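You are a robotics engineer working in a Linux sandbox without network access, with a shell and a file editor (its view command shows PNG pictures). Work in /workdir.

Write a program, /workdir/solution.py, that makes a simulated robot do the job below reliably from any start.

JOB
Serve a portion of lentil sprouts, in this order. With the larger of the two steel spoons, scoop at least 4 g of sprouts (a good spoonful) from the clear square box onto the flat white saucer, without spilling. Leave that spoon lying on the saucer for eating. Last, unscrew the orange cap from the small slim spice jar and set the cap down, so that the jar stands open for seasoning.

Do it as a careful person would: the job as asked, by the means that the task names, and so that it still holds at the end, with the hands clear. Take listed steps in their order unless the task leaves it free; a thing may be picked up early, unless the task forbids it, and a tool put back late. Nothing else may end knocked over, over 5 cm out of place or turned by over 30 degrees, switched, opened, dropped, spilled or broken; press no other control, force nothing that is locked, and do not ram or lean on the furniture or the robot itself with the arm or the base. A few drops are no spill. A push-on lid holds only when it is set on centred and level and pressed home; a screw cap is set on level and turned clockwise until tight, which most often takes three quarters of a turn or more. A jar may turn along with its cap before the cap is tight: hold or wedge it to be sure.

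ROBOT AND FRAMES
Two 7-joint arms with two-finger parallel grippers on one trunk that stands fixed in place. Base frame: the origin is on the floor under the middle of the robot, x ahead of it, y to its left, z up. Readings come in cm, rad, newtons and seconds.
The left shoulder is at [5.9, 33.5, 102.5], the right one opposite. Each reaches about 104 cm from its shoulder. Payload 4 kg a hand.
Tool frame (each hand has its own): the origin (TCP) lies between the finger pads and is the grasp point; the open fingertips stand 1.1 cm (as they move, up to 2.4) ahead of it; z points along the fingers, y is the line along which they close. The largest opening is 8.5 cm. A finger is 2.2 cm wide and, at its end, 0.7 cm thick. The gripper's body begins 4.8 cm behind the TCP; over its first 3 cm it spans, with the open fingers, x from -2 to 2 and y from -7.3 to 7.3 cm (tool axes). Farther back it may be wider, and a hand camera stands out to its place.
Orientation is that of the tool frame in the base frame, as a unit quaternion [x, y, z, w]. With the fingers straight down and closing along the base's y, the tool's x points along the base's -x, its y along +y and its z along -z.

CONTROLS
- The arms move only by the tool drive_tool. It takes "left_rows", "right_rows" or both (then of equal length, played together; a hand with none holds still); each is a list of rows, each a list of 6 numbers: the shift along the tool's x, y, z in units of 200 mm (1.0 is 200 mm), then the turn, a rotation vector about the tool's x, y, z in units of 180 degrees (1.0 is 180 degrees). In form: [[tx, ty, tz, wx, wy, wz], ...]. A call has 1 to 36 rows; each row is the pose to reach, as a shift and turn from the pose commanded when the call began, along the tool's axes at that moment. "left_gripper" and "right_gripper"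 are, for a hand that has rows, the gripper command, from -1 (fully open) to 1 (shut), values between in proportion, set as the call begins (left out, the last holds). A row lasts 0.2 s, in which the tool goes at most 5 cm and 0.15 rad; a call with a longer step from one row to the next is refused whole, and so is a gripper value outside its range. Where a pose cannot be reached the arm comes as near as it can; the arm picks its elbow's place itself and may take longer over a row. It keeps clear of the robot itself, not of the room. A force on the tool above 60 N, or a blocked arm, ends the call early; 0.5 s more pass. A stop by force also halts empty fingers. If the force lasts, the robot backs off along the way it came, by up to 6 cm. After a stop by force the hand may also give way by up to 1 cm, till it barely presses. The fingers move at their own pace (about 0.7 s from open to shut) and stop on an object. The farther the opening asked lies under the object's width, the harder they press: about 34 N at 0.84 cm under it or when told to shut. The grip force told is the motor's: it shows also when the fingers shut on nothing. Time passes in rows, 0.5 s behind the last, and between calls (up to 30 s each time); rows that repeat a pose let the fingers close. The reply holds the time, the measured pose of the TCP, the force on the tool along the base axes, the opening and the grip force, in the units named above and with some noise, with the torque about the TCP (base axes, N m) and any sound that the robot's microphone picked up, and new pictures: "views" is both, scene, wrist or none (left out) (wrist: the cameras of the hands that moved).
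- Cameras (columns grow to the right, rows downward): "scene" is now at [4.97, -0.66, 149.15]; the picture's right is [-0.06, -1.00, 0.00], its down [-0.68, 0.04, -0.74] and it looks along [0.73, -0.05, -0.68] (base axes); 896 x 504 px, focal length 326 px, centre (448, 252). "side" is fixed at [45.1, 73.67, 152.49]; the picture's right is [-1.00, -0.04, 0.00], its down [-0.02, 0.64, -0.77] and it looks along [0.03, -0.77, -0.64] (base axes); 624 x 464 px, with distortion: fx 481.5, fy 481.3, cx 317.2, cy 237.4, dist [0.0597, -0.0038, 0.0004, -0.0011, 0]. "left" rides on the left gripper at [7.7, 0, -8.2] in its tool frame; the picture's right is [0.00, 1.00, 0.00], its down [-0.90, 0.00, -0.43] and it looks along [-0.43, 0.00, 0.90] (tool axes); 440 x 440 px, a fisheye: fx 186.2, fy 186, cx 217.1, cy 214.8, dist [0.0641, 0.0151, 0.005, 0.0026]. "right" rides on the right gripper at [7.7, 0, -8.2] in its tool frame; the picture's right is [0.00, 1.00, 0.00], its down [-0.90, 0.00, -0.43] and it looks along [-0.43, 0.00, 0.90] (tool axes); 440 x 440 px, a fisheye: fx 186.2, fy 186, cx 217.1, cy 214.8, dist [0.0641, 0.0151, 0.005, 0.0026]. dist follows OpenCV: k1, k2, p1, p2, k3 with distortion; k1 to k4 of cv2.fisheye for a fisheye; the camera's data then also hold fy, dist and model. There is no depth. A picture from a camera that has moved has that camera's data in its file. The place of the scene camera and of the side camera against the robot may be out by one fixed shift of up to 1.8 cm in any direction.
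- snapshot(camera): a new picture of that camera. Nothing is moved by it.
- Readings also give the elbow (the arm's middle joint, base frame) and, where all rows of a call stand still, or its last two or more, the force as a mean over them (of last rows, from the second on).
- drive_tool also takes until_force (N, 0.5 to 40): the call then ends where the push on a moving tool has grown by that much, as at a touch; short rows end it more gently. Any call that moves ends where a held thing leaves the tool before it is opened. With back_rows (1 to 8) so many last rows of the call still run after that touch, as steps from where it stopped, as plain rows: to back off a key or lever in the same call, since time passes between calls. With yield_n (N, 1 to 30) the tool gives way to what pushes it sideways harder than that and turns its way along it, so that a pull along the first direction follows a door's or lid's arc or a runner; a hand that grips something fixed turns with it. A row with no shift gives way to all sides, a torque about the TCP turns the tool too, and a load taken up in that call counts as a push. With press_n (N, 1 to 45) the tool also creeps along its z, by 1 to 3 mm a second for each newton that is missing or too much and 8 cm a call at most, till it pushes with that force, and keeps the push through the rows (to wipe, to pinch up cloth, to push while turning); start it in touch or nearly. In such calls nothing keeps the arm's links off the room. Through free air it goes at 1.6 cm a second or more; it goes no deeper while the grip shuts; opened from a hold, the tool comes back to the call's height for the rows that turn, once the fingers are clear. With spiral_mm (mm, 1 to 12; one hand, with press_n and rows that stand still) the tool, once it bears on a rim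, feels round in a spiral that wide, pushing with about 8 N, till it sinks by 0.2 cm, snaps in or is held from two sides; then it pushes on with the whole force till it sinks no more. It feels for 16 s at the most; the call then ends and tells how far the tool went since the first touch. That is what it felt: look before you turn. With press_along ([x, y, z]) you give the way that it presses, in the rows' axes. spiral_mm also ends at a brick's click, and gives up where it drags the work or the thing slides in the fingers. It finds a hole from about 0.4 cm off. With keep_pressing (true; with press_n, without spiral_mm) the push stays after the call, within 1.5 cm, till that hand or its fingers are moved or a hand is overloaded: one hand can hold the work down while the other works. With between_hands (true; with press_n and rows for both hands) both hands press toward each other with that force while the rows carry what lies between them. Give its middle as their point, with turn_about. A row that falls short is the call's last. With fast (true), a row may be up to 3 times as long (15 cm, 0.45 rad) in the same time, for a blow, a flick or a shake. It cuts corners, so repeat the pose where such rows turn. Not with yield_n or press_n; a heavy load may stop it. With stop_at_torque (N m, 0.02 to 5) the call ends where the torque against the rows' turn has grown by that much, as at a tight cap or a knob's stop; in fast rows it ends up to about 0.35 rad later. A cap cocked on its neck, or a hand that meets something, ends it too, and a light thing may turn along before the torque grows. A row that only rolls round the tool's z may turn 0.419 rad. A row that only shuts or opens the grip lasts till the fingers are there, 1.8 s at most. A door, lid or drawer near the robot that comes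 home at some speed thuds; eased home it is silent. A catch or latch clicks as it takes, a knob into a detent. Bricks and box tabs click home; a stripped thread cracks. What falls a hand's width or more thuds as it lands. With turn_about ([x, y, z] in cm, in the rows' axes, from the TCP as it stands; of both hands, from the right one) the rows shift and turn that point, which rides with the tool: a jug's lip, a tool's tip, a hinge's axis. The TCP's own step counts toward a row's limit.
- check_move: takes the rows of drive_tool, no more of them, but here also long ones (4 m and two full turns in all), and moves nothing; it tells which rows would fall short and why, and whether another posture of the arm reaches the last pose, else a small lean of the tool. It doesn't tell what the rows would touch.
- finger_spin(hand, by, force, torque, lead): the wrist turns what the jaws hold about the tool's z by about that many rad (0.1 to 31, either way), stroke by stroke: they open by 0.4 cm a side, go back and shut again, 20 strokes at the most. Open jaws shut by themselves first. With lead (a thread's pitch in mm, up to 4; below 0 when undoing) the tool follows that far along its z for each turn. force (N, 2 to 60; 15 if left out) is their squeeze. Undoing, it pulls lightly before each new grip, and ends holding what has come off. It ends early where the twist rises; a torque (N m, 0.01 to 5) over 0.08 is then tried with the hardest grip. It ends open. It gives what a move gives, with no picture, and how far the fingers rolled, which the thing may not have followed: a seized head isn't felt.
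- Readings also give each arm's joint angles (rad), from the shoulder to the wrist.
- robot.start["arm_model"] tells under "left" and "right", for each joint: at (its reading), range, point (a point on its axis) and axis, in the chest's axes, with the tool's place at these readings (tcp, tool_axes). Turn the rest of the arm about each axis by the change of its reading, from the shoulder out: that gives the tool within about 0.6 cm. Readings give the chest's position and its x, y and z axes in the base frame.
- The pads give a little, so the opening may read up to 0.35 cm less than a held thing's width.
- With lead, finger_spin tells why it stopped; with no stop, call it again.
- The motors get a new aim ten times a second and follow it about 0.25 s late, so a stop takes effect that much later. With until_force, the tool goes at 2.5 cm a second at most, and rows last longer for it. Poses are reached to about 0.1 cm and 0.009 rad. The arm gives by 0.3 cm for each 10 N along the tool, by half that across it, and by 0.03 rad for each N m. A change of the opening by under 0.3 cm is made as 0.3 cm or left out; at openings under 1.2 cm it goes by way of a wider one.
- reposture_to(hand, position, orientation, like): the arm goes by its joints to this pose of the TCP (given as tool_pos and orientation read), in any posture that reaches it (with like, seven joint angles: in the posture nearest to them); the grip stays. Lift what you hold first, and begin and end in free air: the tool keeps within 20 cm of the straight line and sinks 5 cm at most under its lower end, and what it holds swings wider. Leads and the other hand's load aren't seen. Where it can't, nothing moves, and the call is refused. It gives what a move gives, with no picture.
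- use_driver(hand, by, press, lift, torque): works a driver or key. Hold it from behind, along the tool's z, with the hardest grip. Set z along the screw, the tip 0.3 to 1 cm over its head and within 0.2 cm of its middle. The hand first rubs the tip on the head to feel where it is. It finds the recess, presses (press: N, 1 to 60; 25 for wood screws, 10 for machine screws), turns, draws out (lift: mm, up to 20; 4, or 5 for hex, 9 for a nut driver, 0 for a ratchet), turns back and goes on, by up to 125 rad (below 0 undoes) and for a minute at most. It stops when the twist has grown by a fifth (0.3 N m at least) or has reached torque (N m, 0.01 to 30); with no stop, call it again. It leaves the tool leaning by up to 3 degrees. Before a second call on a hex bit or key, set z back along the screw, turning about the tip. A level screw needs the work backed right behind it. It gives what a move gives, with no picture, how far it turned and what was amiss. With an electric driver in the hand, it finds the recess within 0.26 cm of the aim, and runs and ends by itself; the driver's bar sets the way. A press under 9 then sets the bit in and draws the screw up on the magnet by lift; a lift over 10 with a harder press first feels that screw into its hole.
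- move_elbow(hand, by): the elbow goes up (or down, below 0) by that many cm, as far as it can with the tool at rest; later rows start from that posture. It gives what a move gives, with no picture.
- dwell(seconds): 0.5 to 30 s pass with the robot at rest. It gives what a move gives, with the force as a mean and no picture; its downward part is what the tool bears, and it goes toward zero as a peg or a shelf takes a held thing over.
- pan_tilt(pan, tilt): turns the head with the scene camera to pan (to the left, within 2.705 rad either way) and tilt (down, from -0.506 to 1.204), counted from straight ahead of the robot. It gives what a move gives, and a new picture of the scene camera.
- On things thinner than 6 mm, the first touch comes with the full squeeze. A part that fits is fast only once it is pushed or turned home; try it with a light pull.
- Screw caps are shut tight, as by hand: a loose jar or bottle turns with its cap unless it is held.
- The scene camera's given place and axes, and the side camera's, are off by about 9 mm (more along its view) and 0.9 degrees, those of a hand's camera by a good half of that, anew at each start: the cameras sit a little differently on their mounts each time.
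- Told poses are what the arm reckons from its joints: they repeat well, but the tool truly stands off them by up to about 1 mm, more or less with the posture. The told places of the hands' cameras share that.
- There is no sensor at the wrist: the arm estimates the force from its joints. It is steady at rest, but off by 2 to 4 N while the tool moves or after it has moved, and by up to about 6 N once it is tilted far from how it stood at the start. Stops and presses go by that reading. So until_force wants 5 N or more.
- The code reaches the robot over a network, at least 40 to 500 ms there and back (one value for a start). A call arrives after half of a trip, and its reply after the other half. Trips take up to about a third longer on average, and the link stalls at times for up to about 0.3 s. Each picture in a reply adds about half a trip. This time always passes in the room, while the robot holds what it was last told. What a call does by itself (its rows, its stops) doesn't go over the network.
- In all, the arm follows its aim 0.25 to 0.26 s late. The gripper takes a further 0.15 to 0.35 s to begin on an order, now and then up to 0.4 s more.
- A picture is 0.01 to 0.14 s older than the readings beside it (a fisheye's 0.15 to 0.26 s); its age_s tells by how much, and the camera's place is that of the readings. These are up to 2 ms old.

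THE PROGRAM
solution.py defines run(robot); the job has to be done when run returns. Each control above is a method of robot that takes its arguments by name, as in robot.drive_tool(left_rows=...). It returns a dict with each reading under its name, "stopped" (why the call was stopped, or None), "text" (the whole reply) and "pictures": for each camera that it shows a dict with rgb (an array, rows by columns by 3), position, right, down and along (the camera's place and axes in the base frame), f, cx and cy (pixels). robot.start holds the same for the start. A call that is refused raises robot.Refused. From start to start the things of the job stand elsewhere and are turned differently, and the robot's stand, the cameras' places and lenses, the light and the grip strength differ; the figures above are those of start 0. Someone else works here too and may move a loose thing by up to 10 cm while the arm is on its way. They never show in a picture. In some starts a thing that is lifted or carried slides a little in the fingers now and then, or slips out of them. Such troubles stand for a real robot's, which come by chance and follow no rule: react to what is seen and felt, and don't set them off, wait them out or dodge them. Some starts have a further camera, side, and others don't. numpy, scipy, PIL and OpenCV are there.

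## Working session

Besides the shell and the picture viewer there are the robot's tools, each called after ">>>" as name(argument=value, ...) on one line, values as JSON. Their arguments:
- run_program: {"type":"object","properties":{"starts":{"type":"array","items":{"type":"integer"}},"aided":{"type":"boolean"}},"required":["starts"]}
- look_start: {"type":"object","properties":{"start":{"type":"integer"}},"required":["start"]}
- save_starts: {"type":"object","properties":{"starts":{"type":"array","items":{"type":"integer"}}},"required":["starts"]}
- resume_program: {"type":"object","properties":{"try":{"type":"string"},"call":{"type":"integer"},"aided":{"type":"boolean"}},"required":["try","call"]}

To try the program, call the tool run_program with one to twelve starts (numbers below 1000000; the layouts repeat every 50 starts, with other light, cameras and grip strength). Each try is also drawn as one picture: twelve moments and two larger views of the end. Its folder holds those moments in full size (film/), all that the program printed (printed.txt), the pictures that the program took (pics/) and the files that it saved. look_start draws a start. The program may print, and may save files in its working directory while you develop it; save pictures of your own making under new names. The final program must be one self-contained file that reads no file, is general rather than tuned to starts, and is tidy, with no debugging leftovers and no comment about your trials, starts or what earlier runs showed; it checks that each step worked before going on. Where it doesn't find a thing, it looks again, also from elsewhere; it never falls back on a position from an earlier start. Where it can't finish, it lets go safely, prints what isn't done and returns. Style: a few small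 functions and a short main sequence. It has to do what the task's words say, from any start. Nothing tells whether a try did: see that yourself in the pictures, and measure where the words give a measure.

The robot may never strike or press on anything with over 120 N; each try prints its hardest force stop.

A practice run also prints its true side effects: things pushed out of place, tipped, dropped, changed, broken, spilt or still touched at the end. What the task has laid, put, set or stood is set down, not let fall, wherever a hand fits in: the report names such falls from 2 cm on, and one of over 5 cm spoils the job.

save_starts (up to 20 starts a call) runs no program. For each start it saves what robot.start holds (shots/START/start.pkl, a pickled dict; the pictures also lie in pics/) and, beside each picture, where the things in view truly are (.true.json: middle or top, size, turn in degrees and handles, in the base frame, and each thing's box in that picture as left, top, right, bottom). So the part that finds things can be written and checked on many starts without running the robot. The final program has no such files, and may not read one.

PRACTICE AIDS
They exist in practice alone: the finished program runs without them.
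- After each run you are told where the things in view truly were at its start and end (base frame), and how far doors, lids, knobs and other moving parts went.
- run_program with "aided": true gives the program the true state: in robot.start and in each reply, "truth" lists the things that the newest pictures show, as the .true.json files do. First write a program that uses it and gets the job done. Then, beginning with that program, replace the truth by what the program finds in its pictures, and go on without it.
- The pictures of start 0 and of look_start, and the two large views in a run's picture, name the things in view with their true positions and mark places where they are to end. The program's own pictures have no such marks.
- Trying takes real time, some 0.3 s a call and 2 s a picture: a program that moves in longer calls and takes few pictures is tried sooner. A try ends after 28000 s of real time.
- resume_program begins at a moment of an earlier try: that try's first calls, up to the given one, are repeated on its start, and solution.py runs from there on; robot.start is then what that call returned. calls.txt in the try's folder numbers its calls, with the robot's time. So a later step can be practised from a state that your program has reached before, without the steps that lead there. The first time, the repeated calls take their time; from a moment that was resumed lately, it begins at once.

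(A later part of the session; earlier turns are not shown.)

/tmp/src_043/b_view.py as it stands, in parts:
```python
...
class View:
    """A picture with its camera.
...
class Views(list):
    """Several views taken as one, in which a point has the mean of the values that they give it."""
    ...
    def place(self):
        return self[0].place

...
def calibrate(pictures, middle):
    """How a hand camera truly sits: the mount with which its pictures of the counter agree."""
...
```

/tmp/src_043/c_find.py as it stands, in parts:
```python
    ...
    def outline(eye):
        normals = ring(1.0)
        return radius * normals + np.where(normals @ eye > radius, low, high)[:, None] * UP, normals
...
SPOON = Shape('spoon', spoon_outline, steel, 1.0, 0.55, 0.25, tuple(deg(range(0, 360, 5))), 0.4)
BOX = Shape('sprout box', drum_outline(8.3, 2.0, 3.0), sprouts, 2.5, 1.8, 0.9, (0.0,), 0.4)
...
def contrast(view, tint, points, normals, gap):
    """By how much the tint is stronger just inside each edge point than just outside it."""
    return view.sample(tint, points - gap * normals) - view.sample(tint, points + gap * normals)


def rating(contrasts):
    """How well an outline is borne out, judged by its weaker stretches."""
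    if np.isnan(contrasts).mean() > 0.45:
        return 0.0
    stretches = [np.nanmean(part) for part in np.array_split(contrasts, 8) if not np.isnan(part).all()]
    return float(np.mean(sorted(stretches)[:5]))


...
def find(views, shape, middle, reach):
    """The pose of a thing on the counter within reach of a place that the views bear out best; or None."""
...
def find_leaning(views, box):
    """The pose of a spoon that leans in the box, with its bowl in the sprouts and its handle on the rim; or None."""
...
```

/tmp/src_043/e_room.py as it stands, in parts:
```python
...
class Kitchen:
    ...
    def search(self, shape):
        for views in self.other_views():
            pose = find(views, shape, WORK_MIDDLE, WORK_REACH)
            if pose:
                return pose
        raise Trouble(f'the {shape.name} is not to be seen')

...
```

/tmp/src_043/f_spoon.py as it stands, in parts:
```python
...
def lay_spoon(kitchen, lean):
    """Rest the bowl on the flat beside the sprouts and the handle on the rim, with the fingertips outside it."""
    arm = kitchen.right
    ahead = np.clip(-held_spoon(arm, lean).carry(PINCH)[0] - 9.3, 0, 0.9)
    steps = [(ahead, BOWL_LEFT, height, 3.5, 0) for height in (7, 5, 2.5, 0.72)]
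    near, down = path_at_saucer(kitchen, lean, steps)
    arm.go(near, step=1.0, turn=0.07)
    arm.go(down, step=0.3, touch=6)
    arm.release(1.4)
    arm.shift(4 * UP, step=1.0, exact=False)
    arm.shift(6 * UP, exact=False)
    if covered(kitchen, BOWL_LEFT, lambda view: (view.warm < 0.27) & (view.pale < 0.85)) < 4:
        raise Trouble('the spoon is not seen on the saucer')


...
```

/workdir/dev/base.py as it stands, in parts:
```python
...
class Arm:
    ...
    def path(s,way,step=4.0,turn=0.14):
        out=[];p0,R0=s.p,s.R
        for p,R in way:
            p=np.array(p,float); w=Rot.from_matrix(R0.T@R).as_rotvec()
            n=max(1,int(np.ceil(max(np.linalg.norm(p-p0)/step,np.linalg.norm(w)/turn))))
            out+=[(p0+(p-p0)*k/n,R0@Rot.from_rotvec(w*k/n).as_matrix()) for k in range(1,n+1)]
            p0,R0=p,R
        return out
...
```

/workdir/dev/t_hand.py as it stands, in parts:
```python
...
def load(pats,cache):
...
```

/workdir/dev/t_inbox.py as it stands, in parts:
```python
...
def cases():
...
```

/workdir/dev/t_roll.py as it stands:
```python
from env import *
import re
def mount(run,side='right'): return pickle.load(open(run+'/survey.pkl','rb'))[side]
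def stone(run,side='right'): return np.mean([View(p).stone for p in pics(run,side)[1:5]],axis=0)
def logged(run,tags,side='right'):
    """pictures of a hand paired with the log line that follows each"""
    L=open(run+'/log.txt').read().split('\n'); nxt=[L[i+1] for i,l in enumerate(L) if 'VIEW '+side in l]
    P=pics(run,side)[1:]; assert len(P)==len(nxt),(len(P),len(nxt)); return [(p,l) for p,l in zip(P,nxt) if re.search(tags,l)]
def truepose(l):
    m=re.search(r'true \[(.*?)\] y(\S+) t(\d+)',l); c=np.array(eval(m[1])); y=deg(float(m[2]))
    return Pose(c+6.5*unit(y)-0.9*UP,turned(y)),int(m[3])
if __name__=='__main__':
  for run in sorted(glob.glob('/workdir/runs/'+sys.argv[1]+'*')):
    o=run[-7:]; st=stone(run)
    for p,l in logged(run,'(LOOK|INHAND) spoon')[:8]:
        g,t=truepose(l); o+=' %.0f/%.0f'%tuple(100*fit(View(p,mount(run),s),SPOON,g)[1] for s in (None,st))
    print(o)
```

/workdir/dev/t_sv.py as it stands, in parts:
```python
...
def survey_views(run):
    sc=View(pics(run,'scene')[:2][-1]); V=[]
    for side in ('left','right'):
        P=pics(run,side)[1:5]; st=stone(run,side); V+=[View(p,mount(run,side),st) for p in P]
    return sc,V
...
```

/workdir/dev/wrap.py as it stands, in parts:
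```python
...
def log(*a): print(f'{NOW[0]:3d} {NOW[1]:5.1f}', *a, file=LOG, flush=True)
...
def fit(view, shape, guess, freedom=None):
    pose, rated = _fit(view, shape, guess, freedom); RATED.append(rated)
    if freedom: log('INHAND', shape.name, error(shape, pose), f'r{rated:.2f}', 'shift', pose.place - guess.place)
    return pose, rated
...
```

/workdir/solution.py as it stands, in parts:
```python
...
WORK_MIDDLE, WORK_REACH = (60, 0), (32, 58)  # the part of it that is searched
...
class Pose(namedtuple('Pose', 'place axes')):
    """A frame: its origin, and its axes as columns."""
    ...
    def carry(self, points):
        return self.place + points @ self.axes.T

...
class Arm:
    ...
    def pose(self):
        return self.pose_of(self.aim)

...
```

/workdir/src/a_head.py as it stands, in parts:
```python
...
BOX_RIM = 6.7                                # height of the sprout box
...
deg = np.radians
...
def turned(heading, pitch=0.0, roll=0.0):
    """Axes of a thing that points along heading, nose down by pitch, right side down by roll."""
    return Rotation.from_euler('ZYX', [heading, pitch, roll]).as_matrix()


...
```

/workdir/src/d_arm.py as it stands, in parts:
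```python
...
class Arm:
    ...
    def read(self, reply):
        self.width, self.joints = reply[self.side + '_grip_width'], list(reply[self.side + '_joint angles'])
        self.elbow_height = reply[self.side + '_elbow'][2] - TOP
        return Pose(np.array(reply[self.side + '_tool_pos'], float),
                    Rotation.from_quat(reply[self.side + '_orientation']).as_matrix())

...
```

```bash
cd /workdir; for r in runs/046_*; do echo == $r; grep -E "go r|PLAN (jar|cap)|ELBOW|TROUBLE" $r/log.txt | awk '/PLAN jar/{f=1} f' | sed -E 's/ w .* q / q /' | cut -c1-170 | head -22; done
```

```text
== runs/046_start502
 77 148.2 PLAN jar 78 room 5.5
 78 152.2   go r 16 [ 72.5   11.16 102.92] q [-1.74  1.26  1.93] el 126  
 80 154.1   go r 5 [72.81 14.59 96.87] q [-1.96  1.31  1.96] el 120  
 82 155.8   go r 4 [73.7  18.15 94.21] q [-1.99  1.25  1.93] el 117  
 84 157.6   go r 3 [73.71 18.11 94.18] q [-1.99  1.25  1.93] el 117  
 84 157.6 PLAN cap [59.9  26.65 92.3 ] 90 work [67.9  18.65] 88 h 1 mid [71.18 18.65]
 85 159.2   go r 2 [73.68 18.07 95.13] q [-1.98  1.25  1.91] el 118  
 86 162.4   go r 13 [67.78 18.07 95.16] q [-1.91  1.41  2.  ] el 119  
 87 164.3   go r 7 [67.78 18.06 94.19] q [-1.92  1.42  2.01] el 118 stopped in row 7 (right hand): the force on the tool changed by as much as was asked; the commanded po
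114 218.5   go r 2 [67.76 18.05 95.26] q [-1.92  1.42  1.99] el 119  
115 221.7   go r 13 [73.6  18.1  95.31] q [-2.    1.26  1.91] el 118  
116 223.7   go r 7 [73.63 18.14 94.17] q [-1.99  1.25  1.93] el 117 stopped in row 7 (right hand): the force on the tool changed by as much as was asked; the commanded po
117 225.3   go r 3 [73.63 18.14 94.16] q [-1.99  1.25  1.93] el 117  
118 226.8   go r 4 [73.65 18.12 98.16] q [-1.97  1.25  1.86] el 119  
119 228.6   go r 6 [ 72.15  10.86 103.04] q [-1.92  1.4   1.9 ] el 124  
121 230.3   go r 4 [ 72.13  10.84 109.99] q [-1.86  1.41  1.75] el 127  
== runs/046_start545
 94 205.3 PLAN jar 65 room 6.1
 95 210.1   go r 15 [ 73.45  -7.53 102.94] q [-1.88  1.48  2.09] el 128  
 97 212.4   go r 5 [74.94 -4.3  96.93] q [-2.    1.47  2.13] el 124  
 99 214.6   go r 4 [76.45 -0.98 94.21] q [-2.06  1.41  2.12] el 121  
101 217.7   go r 3 [76.44 -0.99 94.22] q [-2.06  1.41  2.12] el 121  
101 217.7 PLAN cap [62.66 23.73 92.3 ] 60 work [66.66 11.73] 85 h 1 mid [72.11  5.18]
102 219.8   go r 2 [76.43 -0.99 95.16] q [-2.04  1.4   2.11] el 122  
103 223.2   go r 13 [66.77 10.97 95.2 ] q [-1.93  1.52  2.12] el 121  
104 225.4   go r 7 [66.78 10.94 94.19] q [-1.94  1.53  2.14] el 121 stopped in row 7 (right hand): the force on the tool changed by as much as was asked; the commanded po
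131 287.2   go r 2 [66.76 10.93 95.26] q [-1.94  1.53  2.12] el 121  
132 290.7   go r 13 [76.4  -0.9  95.22] q [-2.06  1.42  2.1 ] el 122  
133 293.0   go r 7 [76.41 -0.96 94.22] q [-2.07  1.42  2.13] el 121 stopped in row 7 (right hand): the force on the tool changed by as much as was asked; the commanded po
134 294.9   go r 3 [76.41 -0.96 94.22] q [-2.07  1.42  2.13] el 121  
135 296.5   go r 4 [76.41 -0.99 98.24] q [-2.04  1.42  2.06] el 123  
136 298.5   go r 6 [ 73.32  -7.51 103.  ] q [-1.93  1.54  2.06] el 127  
138 300.7   go r 4 [ 73.31  -7.52 109.95] q [-1.87  1.54  1.91] el 130  
== runs/046_start564
 77 143.3 PLAN jar 72 room 8.7
 78 147.2   go r 15 [ 80.42   7.83 102.99] q [0.36 0.7  1.1 ] el 110  
 79 150.9 ELBOW {'hand': 'right', 'by': 11.5} [ 43.7  -32.11 121.2 ] [ 80.41   7.87 103.03] [ 0.04  1.12 -0.46  0.81 -0.97  0.84  1.68] None time: 150.9 | left_tool_pos: 
 81 152.7   go r 5 [81.73 11.42 96.98] q [-0.97  0.8   1.71] el 116  
 83 154.3   go r 4 [82.85 14.83 94.2 ] q [-0.95  0.81  1.65] el 112  
 84 155.8 ELBOW {'hand': 'right', 'by': 10.120000000000005} [ 45.7 -23.8 112.8] [82.85 14.84 94.27] [ 0.24  1.32 -0.17  0.55 -1.23  0.88  1.7 ] None time: 155.8 | left_to
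 86 157.7   go r 3 [82.86 14.8  94.27] q [-1.22  0.88  1.7 ] el 113  
 86 157.7 PLAN cap [61.2  29.49 92.3 ] 90 work [69.2  21.49] 92 h 1 mid [76.83 18.22]
 87 159.3   go r 2 [82.84 14.79 95.22] q [-1.22  0.89  1.68] el 113  
 88 162.5   go r 13 [69.11 20.72 95.23] q [-1.17  1.09  1.84] el 116  
 89 164.4   go r 7 [69.08 20.71 94.28] q [-1.17  1.08  1.86] el 116 stopped in row 6 (right hand): the force on the tool changed by as much as was asked; the commanded po
116 219.8   go r 2 [69.1  20.72 95.25] q [-1.16  1.08  1.84] el 116  
117 223.1   go r 13 [83.   14.71 95.33] q [-1.19  0.88  1.68] el 113  
118 225.1   go r 7 [83.02 14.72 94.27] q [-1.19  0.88  1.69] el 113 stopped in row 7 (right hand): the force on the tool changed by as much as was asked; the commanded po
119 226.7   go r 3 [83.02 14.72 94.27] q [-1.19  0.88  1.69] el 113  
120 228.1   go r 4 [82.98 14.77 98.22] q [-1.16  0.9   1.61] el 114  
121 229.9   go r 6 [ 80.74   7.87 103.03] q [-1.18  0.92  1.72] el 122  
123 231.5   go r 4 [ 80.73   7.84 109.94] q [-1.12  0.99  1.54] el 124  
== runs/046_start583
138 268.0 PLAN jar 79 room 2.7
139 272.0   go r 16 [ 64.98  -4.72 103.02] q [0.74 0.71 0.81] el 106  
140 275.4 ELBOW {'hand': 'right', 'by': 16.299999999999997} [ 37.1  -53.58 122.01] [ 64.92  -4.65 103.06] [-0.56  1.1  -1.15  1.47 -0.45  0.64  1.69] None time: 275.4 | l
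142 277.3   go r 5 [65.66 -1.27 97.04] q [-0.42  0.53  1.76] el 117  
144 278.9   go r 4 [66.2   2.31 94.3 ] q [-0.41  0.47  1.78] el 115  
146 280.8   go r 3 [66.23  2.28 94.32] q [-0.41  0.46  1.79] el 115  
146 280.8 PLAN cap [60.45 16.94 92.3 ] 120 work [64.45  6.94] 89 h 1 mid [65.54  4.75]
147 282.4   go r 2 [66.26  2.28 95.31] q [-0.41  0.47  1.77] el 116  
148 285.6   go r 13 [64.44  6.26 95.31] q [-0.36  0.68  1.74] el 115  
149 287.5   go r 7 [64.4   6.23 94.36] q [-0.36  0.68  1.75] el 114 stopped in row 6 (right hand): the force on the tool changed by as much as was asked; the commanded po
176 342.6   go r 2 [64.39  6.2  95.26] q [-0.36  0.68  1.74] el 115  
177 345.8   go r 13 [66.26  2.15 95.27] q [-0.4   0.47  1.76] el 116  
178 347.7   go r 7 [66.3   2.19 94.36] q [-0.39  0.46  1.77] el 115 stopped in row 6 (right hand): the force on the tool changed by as much as was asked; the commanded po
179 349.3   go r 3 [66.3   2.19 94.37] q [-0.39  0.46  1.77] el 115  
180 350.7   go r 4 [66.27  2.19 98.34] q [-0.41  0.49  1.71] el 118  
181 352.6   go r 6 [ 64.89  -4.97 102.98] q [-0.41  0.63  1.67] el 122  
183 354.2   go r 4 [ 64.94  -4.95 110.02] q [-0.43  0.72  1.55] el 126  
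```

```bash
cd /workdir; dev/build.sh; grep -c ELBOW runs/046_*/log.txt; python3 - <<'E'
import glob,re,numpy as np,ast
for pat in ('03[0-4]','04[16]'):
  out=[]
  for f in sorted(glob.glob(f'runs/{pat}_*/log.txt')):
    t=open(f).read()
    m=re.findall(r' PRE (\[.*?\]) (\S+) (\S+)',t); e=re.search(r"'saucer': \((\[.*?\])",t); p=re.findall(r' POST (\[.*?\]) (\S+) (\S+)',t)
    if m and e:
        c=np.array(ast.literal_eval(m[-1][0])); h=np.radians(float(m[-1][1])); s=np.array(ast.literal_eval(e[1])); u=np.array([np.cos(h),np.sin(h)])
        b=c[:2]+6.5*u-s[:2]; c2=np.array(ast.literal_eval(p[-1][0]))
        out.append((round(b@u,1),round(b@[-u[1],u[0]],1),round(float(np.linalg.norm(c2-c)),1),int(float(p[-1][1])-float(m[-1][1])),f.split('start')[1][:3]))
  print(pat,len(out)); print(' '.join(f'{a},{b},j{c},{d}°' for a,b,c,d,n in sorted(out)))
E
sed -n '140,260p' src/c_find.py; sed -n 1,30p dev/t_inbox2.py
```

```text
1224 solution.py
runs/046_start502/log.txt:0
runs/046_start545/log.txt:0
runs/046_start564/log.txt:2
runs/046_start583/log.txt:1
03[0-4] 48
0.4,2.0,j0.1,0° 0.7,1.8,j0.0,1° 0.7,2.1,j0.4,0° 0.9,1.6,j0.1,0° 1.0,2.0,j0.5,0° 1.1,1.7,j0.4,5° 1.1,1.8,j0.1,0° 1.1,2.0,j0.1,0° 1.2,1.8,j0.1,0° 1.3,1.9,j0.1,0° 1.3,2.0,j0.3,0° 1.3,2.2,j0.0,2° 1.4,1.8,j0.9,1° 1.4,1.9,j0.3,0° 1.5,2.0,j0.1,0° 1.5,2.4,j1.2,-5° 1.5,2.5,j0.1,0° 1.5,2.5,j4.0,7° 1.6,1.8,j0.0,0° 1.6,1.9,j0.0,0° 1.6,2.0,j0.1,0° 1.6,2.1,j0.0,0° 1.6,2.1,j0.1,0° 1.6,2.4,j0.3,-4° 1.6,2.5,j1.4,-2° 1.6,2.7,j0.1,0° 1.7,1.8,j0.1,0° 1.7,2.0,j0.2,0° 1.7,2.0,j0.3,1° 1.7,2.1,j2.6,19° 1.8,1.8,j0.1,0° 1.8,2.0,j0.0,0° 1.8,2.0,j0.1,0° 1.8,2.0,j0.1,0° 1.8,2.0,j0.2,0° 1.8,2.0,j0.2,0° 1.8,2.6,j0.1,-1° 1.8,2.7,j0.1,-1° 1.9,2.1,j0.1,0° 1.9,2.2,j0.1,0° 2.0,1.5,j0.4,6° 2.0,2.0,j0.1,-1° 2.0,2.7,j0.4,-3° 2.1,2.5,j0.2,1° 2.1,2.6,j0.4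,-2° 2.2,1.9,j0.2,0° 2.2,2.6,j0.5,-2° 2.4,1.6,j0.5,4°
04[16] 16
0.4,1.8,j0.5,0° 0.6,1.9,j0.4,0° 0.7,2.1,j0.4,0° 0.8,1.9,j0.4,0° 0.8,2.1,j0.3,0° 0.9,2.0,j0.1,0° 0.9,2.1,j0.2,0° 0.9,2.1,j0.3,0° 0.9,2.2,j0.3,0° 1.0,1.9,j0.3,0° 1.0,2.1,j0.2,1° 1.1,2.2,j0.1,0° 1.1,2.2,j0.1,0° 1.1,2.2,j0.2,0° 1.2,2.1,j0.2,0° 1.3,2.0,j0.0,0°
    return max(sound, key=support)[0] if sound else None


def find_leaning(views, box):
    """The pose of a spoon that leans in the box, with its bowl in the sprouts and its handle on the rim; or None."""
    views, shape = Views(views), SPOON._replace(tint=steel_on_sprouts)
    tint, (points, normals) = shape.tint(views), shape.outline(views.place)
    asides, tried = np.arange(-7, 7.1, 0.5), []
    crossings = np.c_[-np.sqrt(9.3 ** 2 - asides ** 2), asides, np.full_like(asides, BOX_RIM)]
    for heading, back, bowl_height in itertools.product(deg(range(0, 360, 5)), (5.5, 7, 9, 11), (3.2, 1.6)):
        axes = turned(heading, np.arcsin((BOX_RIM - 0.9 - bowl_height) / back))
        places = box.place + crossings @ turned(heading).T + axes @ [back, 0, -0.9]
        sums = np.nansum(contrast(views, tint, places[:, None] + points @ axes.T, normals @ axes.T, 0.6), 1)
        tried.append((sums.max(), len(tried), Pose(places[sums.argmax()], axes)))
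    pose, _ = fit(views, shape, max(tried)[2], [1.2, 0.6, 0.8, 0, 0.08, 0.06])
    return pose if np.nanmean(contrast(views, tint, pose.carry(points), normals @ pose.axes.T, 0.6)) > 0.45 else None


def bare_counter(views):
    """A map of where the counter is bare, which is where the views agree on its pattern."""
    points = grid(WORK_MIDDLE, WORK_REACH, CELL, 0.0)
    tops = [view.sample(view.light, points).astype(np.float32) for view in views]
    tops = [top - cv2.GaussianBlur(np.nan_to_num(top, nan=1.0), (0, 0), 4) for top in tops]
    agreeing = seeing = 0
    for a, b in itertools.combinations(tops, 2):
        first, second = (cv2.GaussianBlur(top * top, (0, 0), 3) for top in (a, b))
        both = np.max([cv2.GaussianBlur(a * np.roll(b, slip, (0, 1)), (0, 0), 3)
                       for slip in itertools.product((-1, 0, 1), repeat=2)], axis=0)
        agreeing += both > 0.6 * np.sqrt(first * second) + 0.0005
        seeing += np.isfinite(both)
    return cv2.medianBlur((agreeing >= np.clip(seeing, 1, 3)).astype(np.uint8), 7) > 0


def patches(views, tint, height, size):
    """A map of the patches, no smaller than a size, in which most views show a tint at a height."""
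    points, cells = grid(WORK_MIDDLE, WORK_REACH, CELL, height), int(size / CELL)
    votes = sum(np.nan_to_num(np.sign(view.sample(tint(view), points) - 0.5)) for view in views)
    smooth = cv2.medianBlur((votes > 0).astype(np.uint8), cells // 2 | 1)
    return cv2.morphologyEx(smooth, cv2.MORPH_OPEN, np.ones((cells | 1, cells | 1))) > 0


def around(places, radius):
    """A map of what lies within a radius of some places."""
    points = grid(WORK_MIDDLE, WORK_REACH, CELL, 0.0)
    return np.any([np.linalg.norm((points - place)[..., :2], axis=2) < radius for place in places], axis=0)


def distance_to(marked):
    """A function that tells how far places are from what is marked in a map."""
    distance, corner = distance_transform_edt(~marked) * CELL, np.subtract(WORK_MIDDLE, WORK_REACH)
    return lambda places: map_coordinates(distance, ((places[:, :2] - corner) / CELL).T, order=0, mode='nearest')


from t_inbox import *
from t_sv import survey_views
for name,V,true,box in cases():
    print(name,'neg',end=' '); find_leaning(survey_views(glob.glob('/workdir/runs/02[23]_'+name)[-1])[1],box); print('pos',end=' ')
    t=time.time(); p=find_leaning(V,box); t=time.time()-t
    o=f'{t:.0f}s'
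    if p: e=true.inverse()@p; o+=f' bowl {e.place} grip {e.carry(np.array([-11,0,.8]))-[-11,0,.8]} ang {Rotation.from_matrix(e.axes).as_euler("ZYX",degrees=True).round()}'
    print(o)
```

```bash
cd /workdir; cat dev/t_sv.py | head -30; cat > /tmp/t46.py <<'E'
import sys,json,glob,time; sys.path.insert(0,'/workdir')
from solution import *
import solution as S
from PIL import Image
def pic(f):
    d=json.load(open(f[:-4]+'.json')); d['rgb']=np.array(Image.open(f).convert('RGB')); return d
def sweep(ns,side,sign):
    P=[pic(f'/workdir/runs/043_start46/pics/{n:03d}_{side}.png') for n in ns]
    mount,m=calibrate(P,(56,25*sign)); stone=np.mean([View(p).stone for p in P],axis=0)
    return [View(p,mount,stone) for p in P]
box=Pose(np.array([55.2,-7.8,90.]),np.eye(3))
for L,R in (((81,85,88,92),(99,103,106,110)),((160,163,166,169),(176,179,183,186)),((232,235,239,242),(248,252,255,258)),((305,308,311,314),(321,324,327,330))):
    V=sweep(L,'left',1)+sweep(R,'right',-1)
    b=find(V,BOX,WORK_MIDDLE,WORK_REACH)
    src=open('/workdir/src/c_find.py').read(); src=src[src.index('def find_leaning'):src.index('def bare_counter')]
    src=src[:src.index('    return pose if')]+'    return pose, np.nanmean(contrast(views, tint, pose.carry(points), normals @ pose.axes.T, 0.6)), rating(contrast(views, tint, pose.carry(points), normals @ pose.axes.T, 0.6))\n'
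    g=dict(vars(S)); exec(src,g); p,r,r2=g['find_leaning'](V,b)
    f=find(V,SPOON,WORK_MIDDLE,WORK_REACH)
    print('box',b.place.round(1),'lean',p.place.round(1),Rotation.from_matrix(p.axes).as_euler('ZYX',degrees=True).round(),round(r,2),round(r2,2),'flat',f and (f.place.round(1),round(np.degrees(f.heading))))
E
time python3 /tmp/t46.py; cd dev; cat t_inbox.py | head -30; sed -n '/^class Views/,/^def /p' ../src/b_view.py
```

```text
from t_roll import *
def survey_views(run):
    sc=View(pics(run,'scene')[:2][-1]); V=[]
    for side in ('left','right'):
        P=pics(run,side)[1:5]; st=stone(run,side); V+=[View(p,mount(run,side),st) for p in P]
    return sc,V
def truth0(run):
    L=open(run+'/log.txt').read(); out={}
    for m in re.finditer(r'SURVEY (.*?) true \[(.*?)\] y(\S+)',L): out.setdefault(m[1],(np.array(eval(m[2])),float(m[3])))
    return out
if __name__=='__main__':
    run=glob.glob('/workdir/runs/'+sys.argv[1])[0]; sc,V=survey_views(run)
    for k,v in enumerate([sc]+V):
        fits=sorted([fit(v,JAR,g) for g in likely_poses(v,JAR,WORK_MIDDLE,WORK_REACH)],key=lambda f:-f[1])[:3]
        print(k,[(p.place[:2].round(0).tolist(),round(r,2)) for p,r in fits])
box [55.4 -7.8 90. ] lean [57.7 -0.3 92.2] [-63.  56.  -7.] 0.4 0.21 flat None
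box [55.4 -7.8 90. ] lean [58.3 -0.8 92.2] [-65.  54.  -8.] 0.35 0.19 flat None
box [55.3 -7.5 90. ] lean [58.3 -0.4 92.5] [-58.  51.   2.] 0.38 0.19 flat None
box [55.3 -7.6 90. ] lean [54.9 -8.  91.5] [25. 28.  0.] 0.47 0.2 flat None
from t_roll import *
def cases():
    for run in sorted(glob.glob('/workdir/runs/023_*'))+['/workdir/runs/022_start25']:
        L=open(run+'/log.txt').read().split('\n')
        end=eval([l for l in L if ' END ' in l][0].split('END ')[1]); c,y,t=end['spoon']
        if c[2]<93: continue
        ax=turned(deg(y),deg(t)); true=Pose(np.array(c)-ax@[-6.5,0,.9],ax); V=[]
        for side in ('left','right'):
            P=pics(run,side)[1:]; first=[k for k,p in enumerate(P) if abs(p['position'][2]-P[0]['position'][2])+apart(p['position'],P[0]['position'])<.5 and k+3<len(P) and apart(P[k+1]['position'],P[1]['position'])<.5][-1]
            st=stone(run,side); V+=[View(p,mount(run,side),st) for p in P[first:first+4]]
        box=pickle.load(open(run+'/survey.pkl','rb'))['where']['sprout box']
        yield run[-7:],V,true,Pose(*box)
if __name__=='__main__':
    rows=[]
    for name,V,true,box in list(cases())[::3]:
        row=[]
        for v in (V[3],V[5],V[6]):
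            u,w=v.project(true.carry(np.array([-6.,0,1]))); u,w=int(np.clip(u,55,385)),int(np.clip(w,55,385)); s=np.s_[w-55:w+55,u-55:u+55]
            t=steel(v)-1.7*np.clip((v.warm-.2)/.1,0,1)
            row+=[v.rgb[s],np.repeat(np.clip(90+130*t[s][...,None],0,255),3,2)]
        rows.append(np.hstack(row))
    cv2.imwrite('/tmp/a.png',cv2.resize(np.vstack(rows)[...,::-1].astype(np.uint8),None,fx=2,fy=2))
class Views(list):
    """Several views taken as one, in which a point has the mean of the values that they give it."""

    @property
    def place(self):
        return self[0].place

    def sample(self, images, points):
        values = np.ma.masked_invalid([view.sample(image, points) for view, image in zip(self, images)])
        return values.mean(0).filled(np.nan)


def camera_pose(picture, mount):
real	1m37.691s
user	1m35.036s
sys	0m1.375s
```

```bash
cd /workdir; nproc; cat > /tmp/t47.py <<'E'
import sys,json,glob,time,os; os.environ['OMP_NUM_THREADS']='1'; sys.path.insert(0,'/workdir/dev'); os.chdir('/workdir/dev')
from t_inbox import *
from t_sv import survey_views
from PIL import Image
from multiprocessing import Pool
def pic(f):
    d=json.load(open(f[:-4]+'.json')); d['rgb']=np.array(Image.open(f).convert('RGB')); return d
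def sweep(ns,side,sign):
    P=[pic(f'/workdir/runs/043_start46/pics/{n:03d}_{side}.png') for n in ns]
    mount,m=calibrate(P,(56,25*sign)); stone=np.mean([View(p).stone for p in P],axis=0)
    return [View(p,mount,stone) for p in P]
def fl(views, box):
    views, shape = Views(views), SPOON._replace(tint=steel_on_sprouts)
    tint, (points, normals) = shape.tint(views), shape.outline(views.place)
    asides, out = np.arange(-7, 7.1, 0.5), []
    crossings = np.c_[-np.sqrt(9.3 ** 2 - asides ** 2), asides, np.full_like(asides, BOX_RIM)]
    for back in (5.5,7,9,11):
        tried=[]
        for heading, bowl_height in itertools.product(deg(range(0, 360, 5)), (3.2, 1.6)):
            axes = turned(heading, np.arcsin((BOX_RIM - 0.9 - bowl_height) / back))
            places = box.place + crossings @ turned(heading).T + axes @ [back, 0, -0.9]
            sums = np.nansum(contrast(views, tint, places[:, None] + points @ axes.T, normals @ axes.T, 0.6), 1)
            tried.append((sums.max(), len(tried), Pose(places[sums.argmax()], axes)))
        pose, _ = fit(views, shape, max(tried)[2], [1.2, 0.6, 0.8, 0, 0.08, 0.06])
        c=contrast(views, tint, pose.carry(points), normals @ pose.axes.T, 0.6)
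        h=np.r_[c[1:13],c[-13:-1]]
        a=Rotation.from_matrix(pose.axes).as_euler('ZYX',degrees=True).round()
        out.append(f'[{max(tried)[0]/len(c):.2f}>{np.nanmean(c):.2f} h{np.nanmean(h):.2f} {a[0]:.0f}/{a[1]:.0f}]')
    return ' '.join(out)
C=list(cases())[::2]
S46=(((81,85,88,92),(99,103,106,110)),((160,163,166,169),(176,179,183,186)),((232,235,239,242),(248,252,255,258)),((305,308,311,314),(321,324,327,330)),((6,10,14,17),(22,26,30,33)))
def job(j):
    kind,k=j
    if kind=='46':
        L,R=S46[k]; return f'46 {k} true 25/28 '+fl(sweep(L,'left',1)+sweep(R,'right',-1),Pose(np.array([55.3,-7.7,90.]),np.eye(3)))
    name,V,true,box=C[k]
    if kind=='pos': return f'{name} true {Rotation.from_matrix(true.axes).as_euler("ZYX",degrees=True).round()[:2]} '+fl(V,box)
    return f'{name} NEG '+fl(survey_views(glob.glob('/workdir/runs/02[23]_'+name)[-1])[1],box)
with Pool(os.cpu_count()) as p:
    for r in p.imap(job,[('46',k) for k in range(5)]+[(a,k) for a in ('pos','neg') for k in range(len(C))]): print(r,flush=True)
E
time timeout 400 python3 /tmp/t47.py
```

```text
2
46 0 true 25/28 [0.36>0.37 h0.39 -67/56] [0.28>0.35 h0.43 27/28] [0.32>0.47 h0.87 28/28] [0.30>0.35 h0.23 147/19]
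46 1 true 25/28 [0.36>0.36 h0.37 -67/56] [0.26>0.29 h0.33 23/30] [0.34>0.45 h0.86 28/28] [0.31>0.32 h0.18 146/21]
46 2 true 25/28 [0.35>0.35 h0.32 -56/53] [0.30>0.35 h0.59 25/28] [0.35>0.47 h0.87 26/28] [0.32>0.31 h0.20 151/22]
46 3 true 25/28 [0.35>0.37 h0.38 -67/56] [0.29>0.36 h0.59 24/29] [0.34>0.47 h0.88 26/28] [0.31>0.33 h0.23 148/18]
46 4 true 25/28 [0.35>0.39 h0.44 -64/56] [0.26>0.31 h0.36 -52/41] [0.28>0.25 h0.26 -110/33] [0.29>0.33 h0.23 148/18]
start13 true [46. 21.] [0.39>1.07 h0.83 47/20] [0.76>1.08 h0.82 46/20] [0.58>1.07 h0.83 47/20] [0.47>0.50 h0.03 -149/5]
start27 true [56. 20.] [0.40>1.09 h0.76 56/19] [0.95>1.09 h0.77 56/19] [0.56>1.09 h0.77 56/19] [0.45>0.48 h0.06 -130/8]
start30 true [41. 21.] [0.45>0.87 h0.35 41/21] [0.91>0.86 h0.35 41/21] [0.39>0.41 h0.06 126/15] [0.46>0.58 h0.09 -107/7]
start32 true [78. 20.] [0.75>1.11 h0.83 78/19] [0.53>1.11 h0.83 78/19] [0.37>0.39 h-0.02 -0/17] [0.34>0.43 h0.01 -126/5]
start37 true [52. 22.] [0.45>1.08 h0.75 52/21] [0.91>1.08 h0.75 52/21] [0.49>1.08 h0.74 52/21] [0.42>0.44 h0.08 -142/17]
start39 true [35. 20.] [0.23>0.27 h0.16 -149/47] [0.39>0.89 h0.87 35/18] [0.68>1.20 h0.98 35/18] [0.81>1.20 h0.98 35/18]
start13 NEG [0.26>0.27 h0.43 103/49] [0.25>0.26 h0.22 161/31] [0.20>0.24 h0.32 151/35] [0.27>0.28 h0.21 12/26]
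start27 NEG [0.21>0.27 h0.20 -156/56] [0.19>0.25 h0.15 -6/28] [0.22>0.27 h0.20 -2/25] [0.26>0.34 h0.31 2/13]
start30 NEG [0.23>0.30 h0.23 155/51] [0.23>0.22 h0.15 13/35] [0.26>0.31 h0.29 3/23] [0.30>0.29 h0.24 5/20]
start32 NEG [0.22>0.26 h0.12 4/27] [0.25>0.27 h0.11 170/16] [0.25>0.25 h0.19 -8/23] [0.24>0.27 h0.24 -10/30]
start37 NEG [0.25>0.27 h0.17 36/48] [0.24>0.30 h0.32 24/38] [0.26>0.30 h0.36 6/20] [0.29>0.33 h0.42 14/26]
start39 NEG [0.23>0.32 h0.22 -154/44] [0.21>0.30 h0.25 -160/33] [0.21>0.23 h0.28 -125/37] [0.25>0.28 h0.35 -160/28]
real	1m25.225s
user	2m21.618s
sys	0m1.421s
```

```bash
cd /workdir; python3 - <<'E'
p='src/c_find.py'; s=open(p).read()
a=s.index("def find_leaning"); b=s.index("def bare_counter")
s=s[:a]+'''def find_leaning(views, box):
    """The pose of a spoon that leans in the box, with its bowl in the sprouts and its handle on the rim; or None."""
    views, shape = Views(views), SPOON._replace(tint=steel_on_sprouts)
    tint, (points, normals) = shape.tint(views), shape.outline(views.place)
    asides = np.arange(-7, 7.1, 0.5)
    crossings = np.c_[-np.sqrt(9.3 ** 2 - asides ** 2), asides, np.full_like(asides, BOX_RIM)]

    def guess(back):
        """The likeliest pose in which the rim lies so far behind the bowl."""
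        tried = []
        for heading, bowl_height in itertools.product(deg(range(0, 360, 5)), (3.2, 1.6)):
            axes = turned(heading, np.arcsin((BOX_RIM - 0.9 - bowl_height) / back))
            places = box.place + crossings @ turned(heading).T + axes @ [back, 0, -0.9]
            sums = np.nansum(contrast(views, tint, places[:, None] + points @ axes.T, normals @ axes.T, 0.6), 1)
            tried.append((sums.max(), len(tried), Pose(places[sums.argmax()], axes)))
        return max(tried)[2]

    def match(pose):
        """The handle counts for more, since the bowl may be buried."""
        contrasts = contrast(views, tint, pose.carry(points), normals @ pose.axes.T, 0.6)
        return (np.nanmean(contrasts) + np.nanmean(contrasts[points[:, 0] < -3.5])) / 2
    best = max((fit(views, shape, guess(back), [1.2, 0.6, 0.8, 0, 0.08, 0.06])[0] for back in (5.5, 7, 9, 11)),
               key=match)
    return best if match(best) > 0.5 else None


'''+s[b:]
open(p,'w').write(s)
p='src/f_spoon.py'; s=open(p).read()
assert "- 9.3, 0, 0.9)" in s
s=s.replace("- 9.3, 0, 0.9)","- 9.3, 0, 0.65)"); open(p,'w').write(s)
s=open('/tmp/t47.py').read()
a=s.index("def fl("); b=s.index("C=list")
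s=s[:a]+'''def fl(views,box):
    p=find_leaning(views,box); return str(p and (p.place.round(1),Rotation.from_matrix(p.axes).as_euler('ZYX',degrees=True).round()))
'''+s[b:].replace('[::2]','[::1]')
open('/tmp/t48.py','w').write(s)
E
dev/build.sh; head -5 dev/t_roll.py; python3 dev/lint.py; python3 dev/t_mock.py 1 2>&1 | tail -2; time timeout 400 python3 /tmp/t48.py
```

```text
1235 solution.py
from env import *
import re
def mount(run,side='right'): return pickle.load(open(run+'/survey.pkl','rb'))[side]
def stone(run,side='right'): return np.mean([View(p).stone for p in pics(run,side)[1:5]],axis=0)
def logged(run,tags,side='right'):
undefined set()
unused {'spoon_press'}
unused methods []
long []
1 0 101 181 84 [ 30.   50.  114.   -0.    0.   -0.9] [ 65.67 -11.83 110.     1.13  -0.54   1.13]
46 0 true 25/28 (array([54.7, -8.1, 91.6]), array([28., 28., -1.]))
46 1 true 25/28 (array([54.7, -8.1, 91.5]), array([28., 28., -1.]))
46 2 true 25/28 (array([54.8, -7.9, 91.5]), array([26., 28.,  0.]))
46 3 true 25/28 (array([54.8, -8. , 91.5]), array([26., 28.,  0.]))
46 4 true 25/28 None
start13 true [46. 21.] (array([41.7,  5.5, 93.1]), array([46., 20., -1.]))
start15 true [40. 24.] (array([42.3, -1.8, 93.3]), array([41., 22.,  0.]))
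start27 true [56. 20.] (array([56.5, -6.6, 93.3]), array([56., 19.,  0.]))
start29 true [44. 21.] (array([39.6,  0.4, 93.3]), array([44., 20., -0.]))
start30 true [41. 21.] (array([46.6,  2.4, 93.4]), array([41., 21.,  0.]))
start31 true [40. 19.] (array([45.6, -1.9, 93.2]), array([40., 17., -0.]))
start32 true [78. 20.] (array([56.6, -4.2, 93.6]), array([78., 19., -1.]))
start35 true [35. 20.] (array([45.9, -1.7, 92.9]), array([35., 18., -0.]))
start37 true [52. 22.] (array([49.7,  1.2, 93.4]), array([52., 21., -1.]))
start38 true [93. 21.] (array([45.6, -2.4, 93.4]), array([93., 19., -1.]))
start39 true [35. 20.] (array([51.6, -7.1, 92.9]), array([35., 18., -0.]))
start25 true [35. 27.] (array([59.2, -1.1, 91.6]), array([34., 25., -0.]))
start13 NEG None
start15 NEG None
start27 NEG None
start29 NEG None
start30 NEG None
start31 NEG None
start32 NEG None
start35 NEG None
start37 NEG None
start38 NEG None
start39 NEG None
start25 NEG None
real	2m7.852s
user	3m41.520s
sys	0m6.675s
```

```bash
cd /workdir; cp solution.py dev/final_b.py; grep -n "log(\|pickle\|open(" solution.py | head
```

```text
99:        red, green, blue = np.log(colour + 0.08).transpose(2, 0, 1)
```

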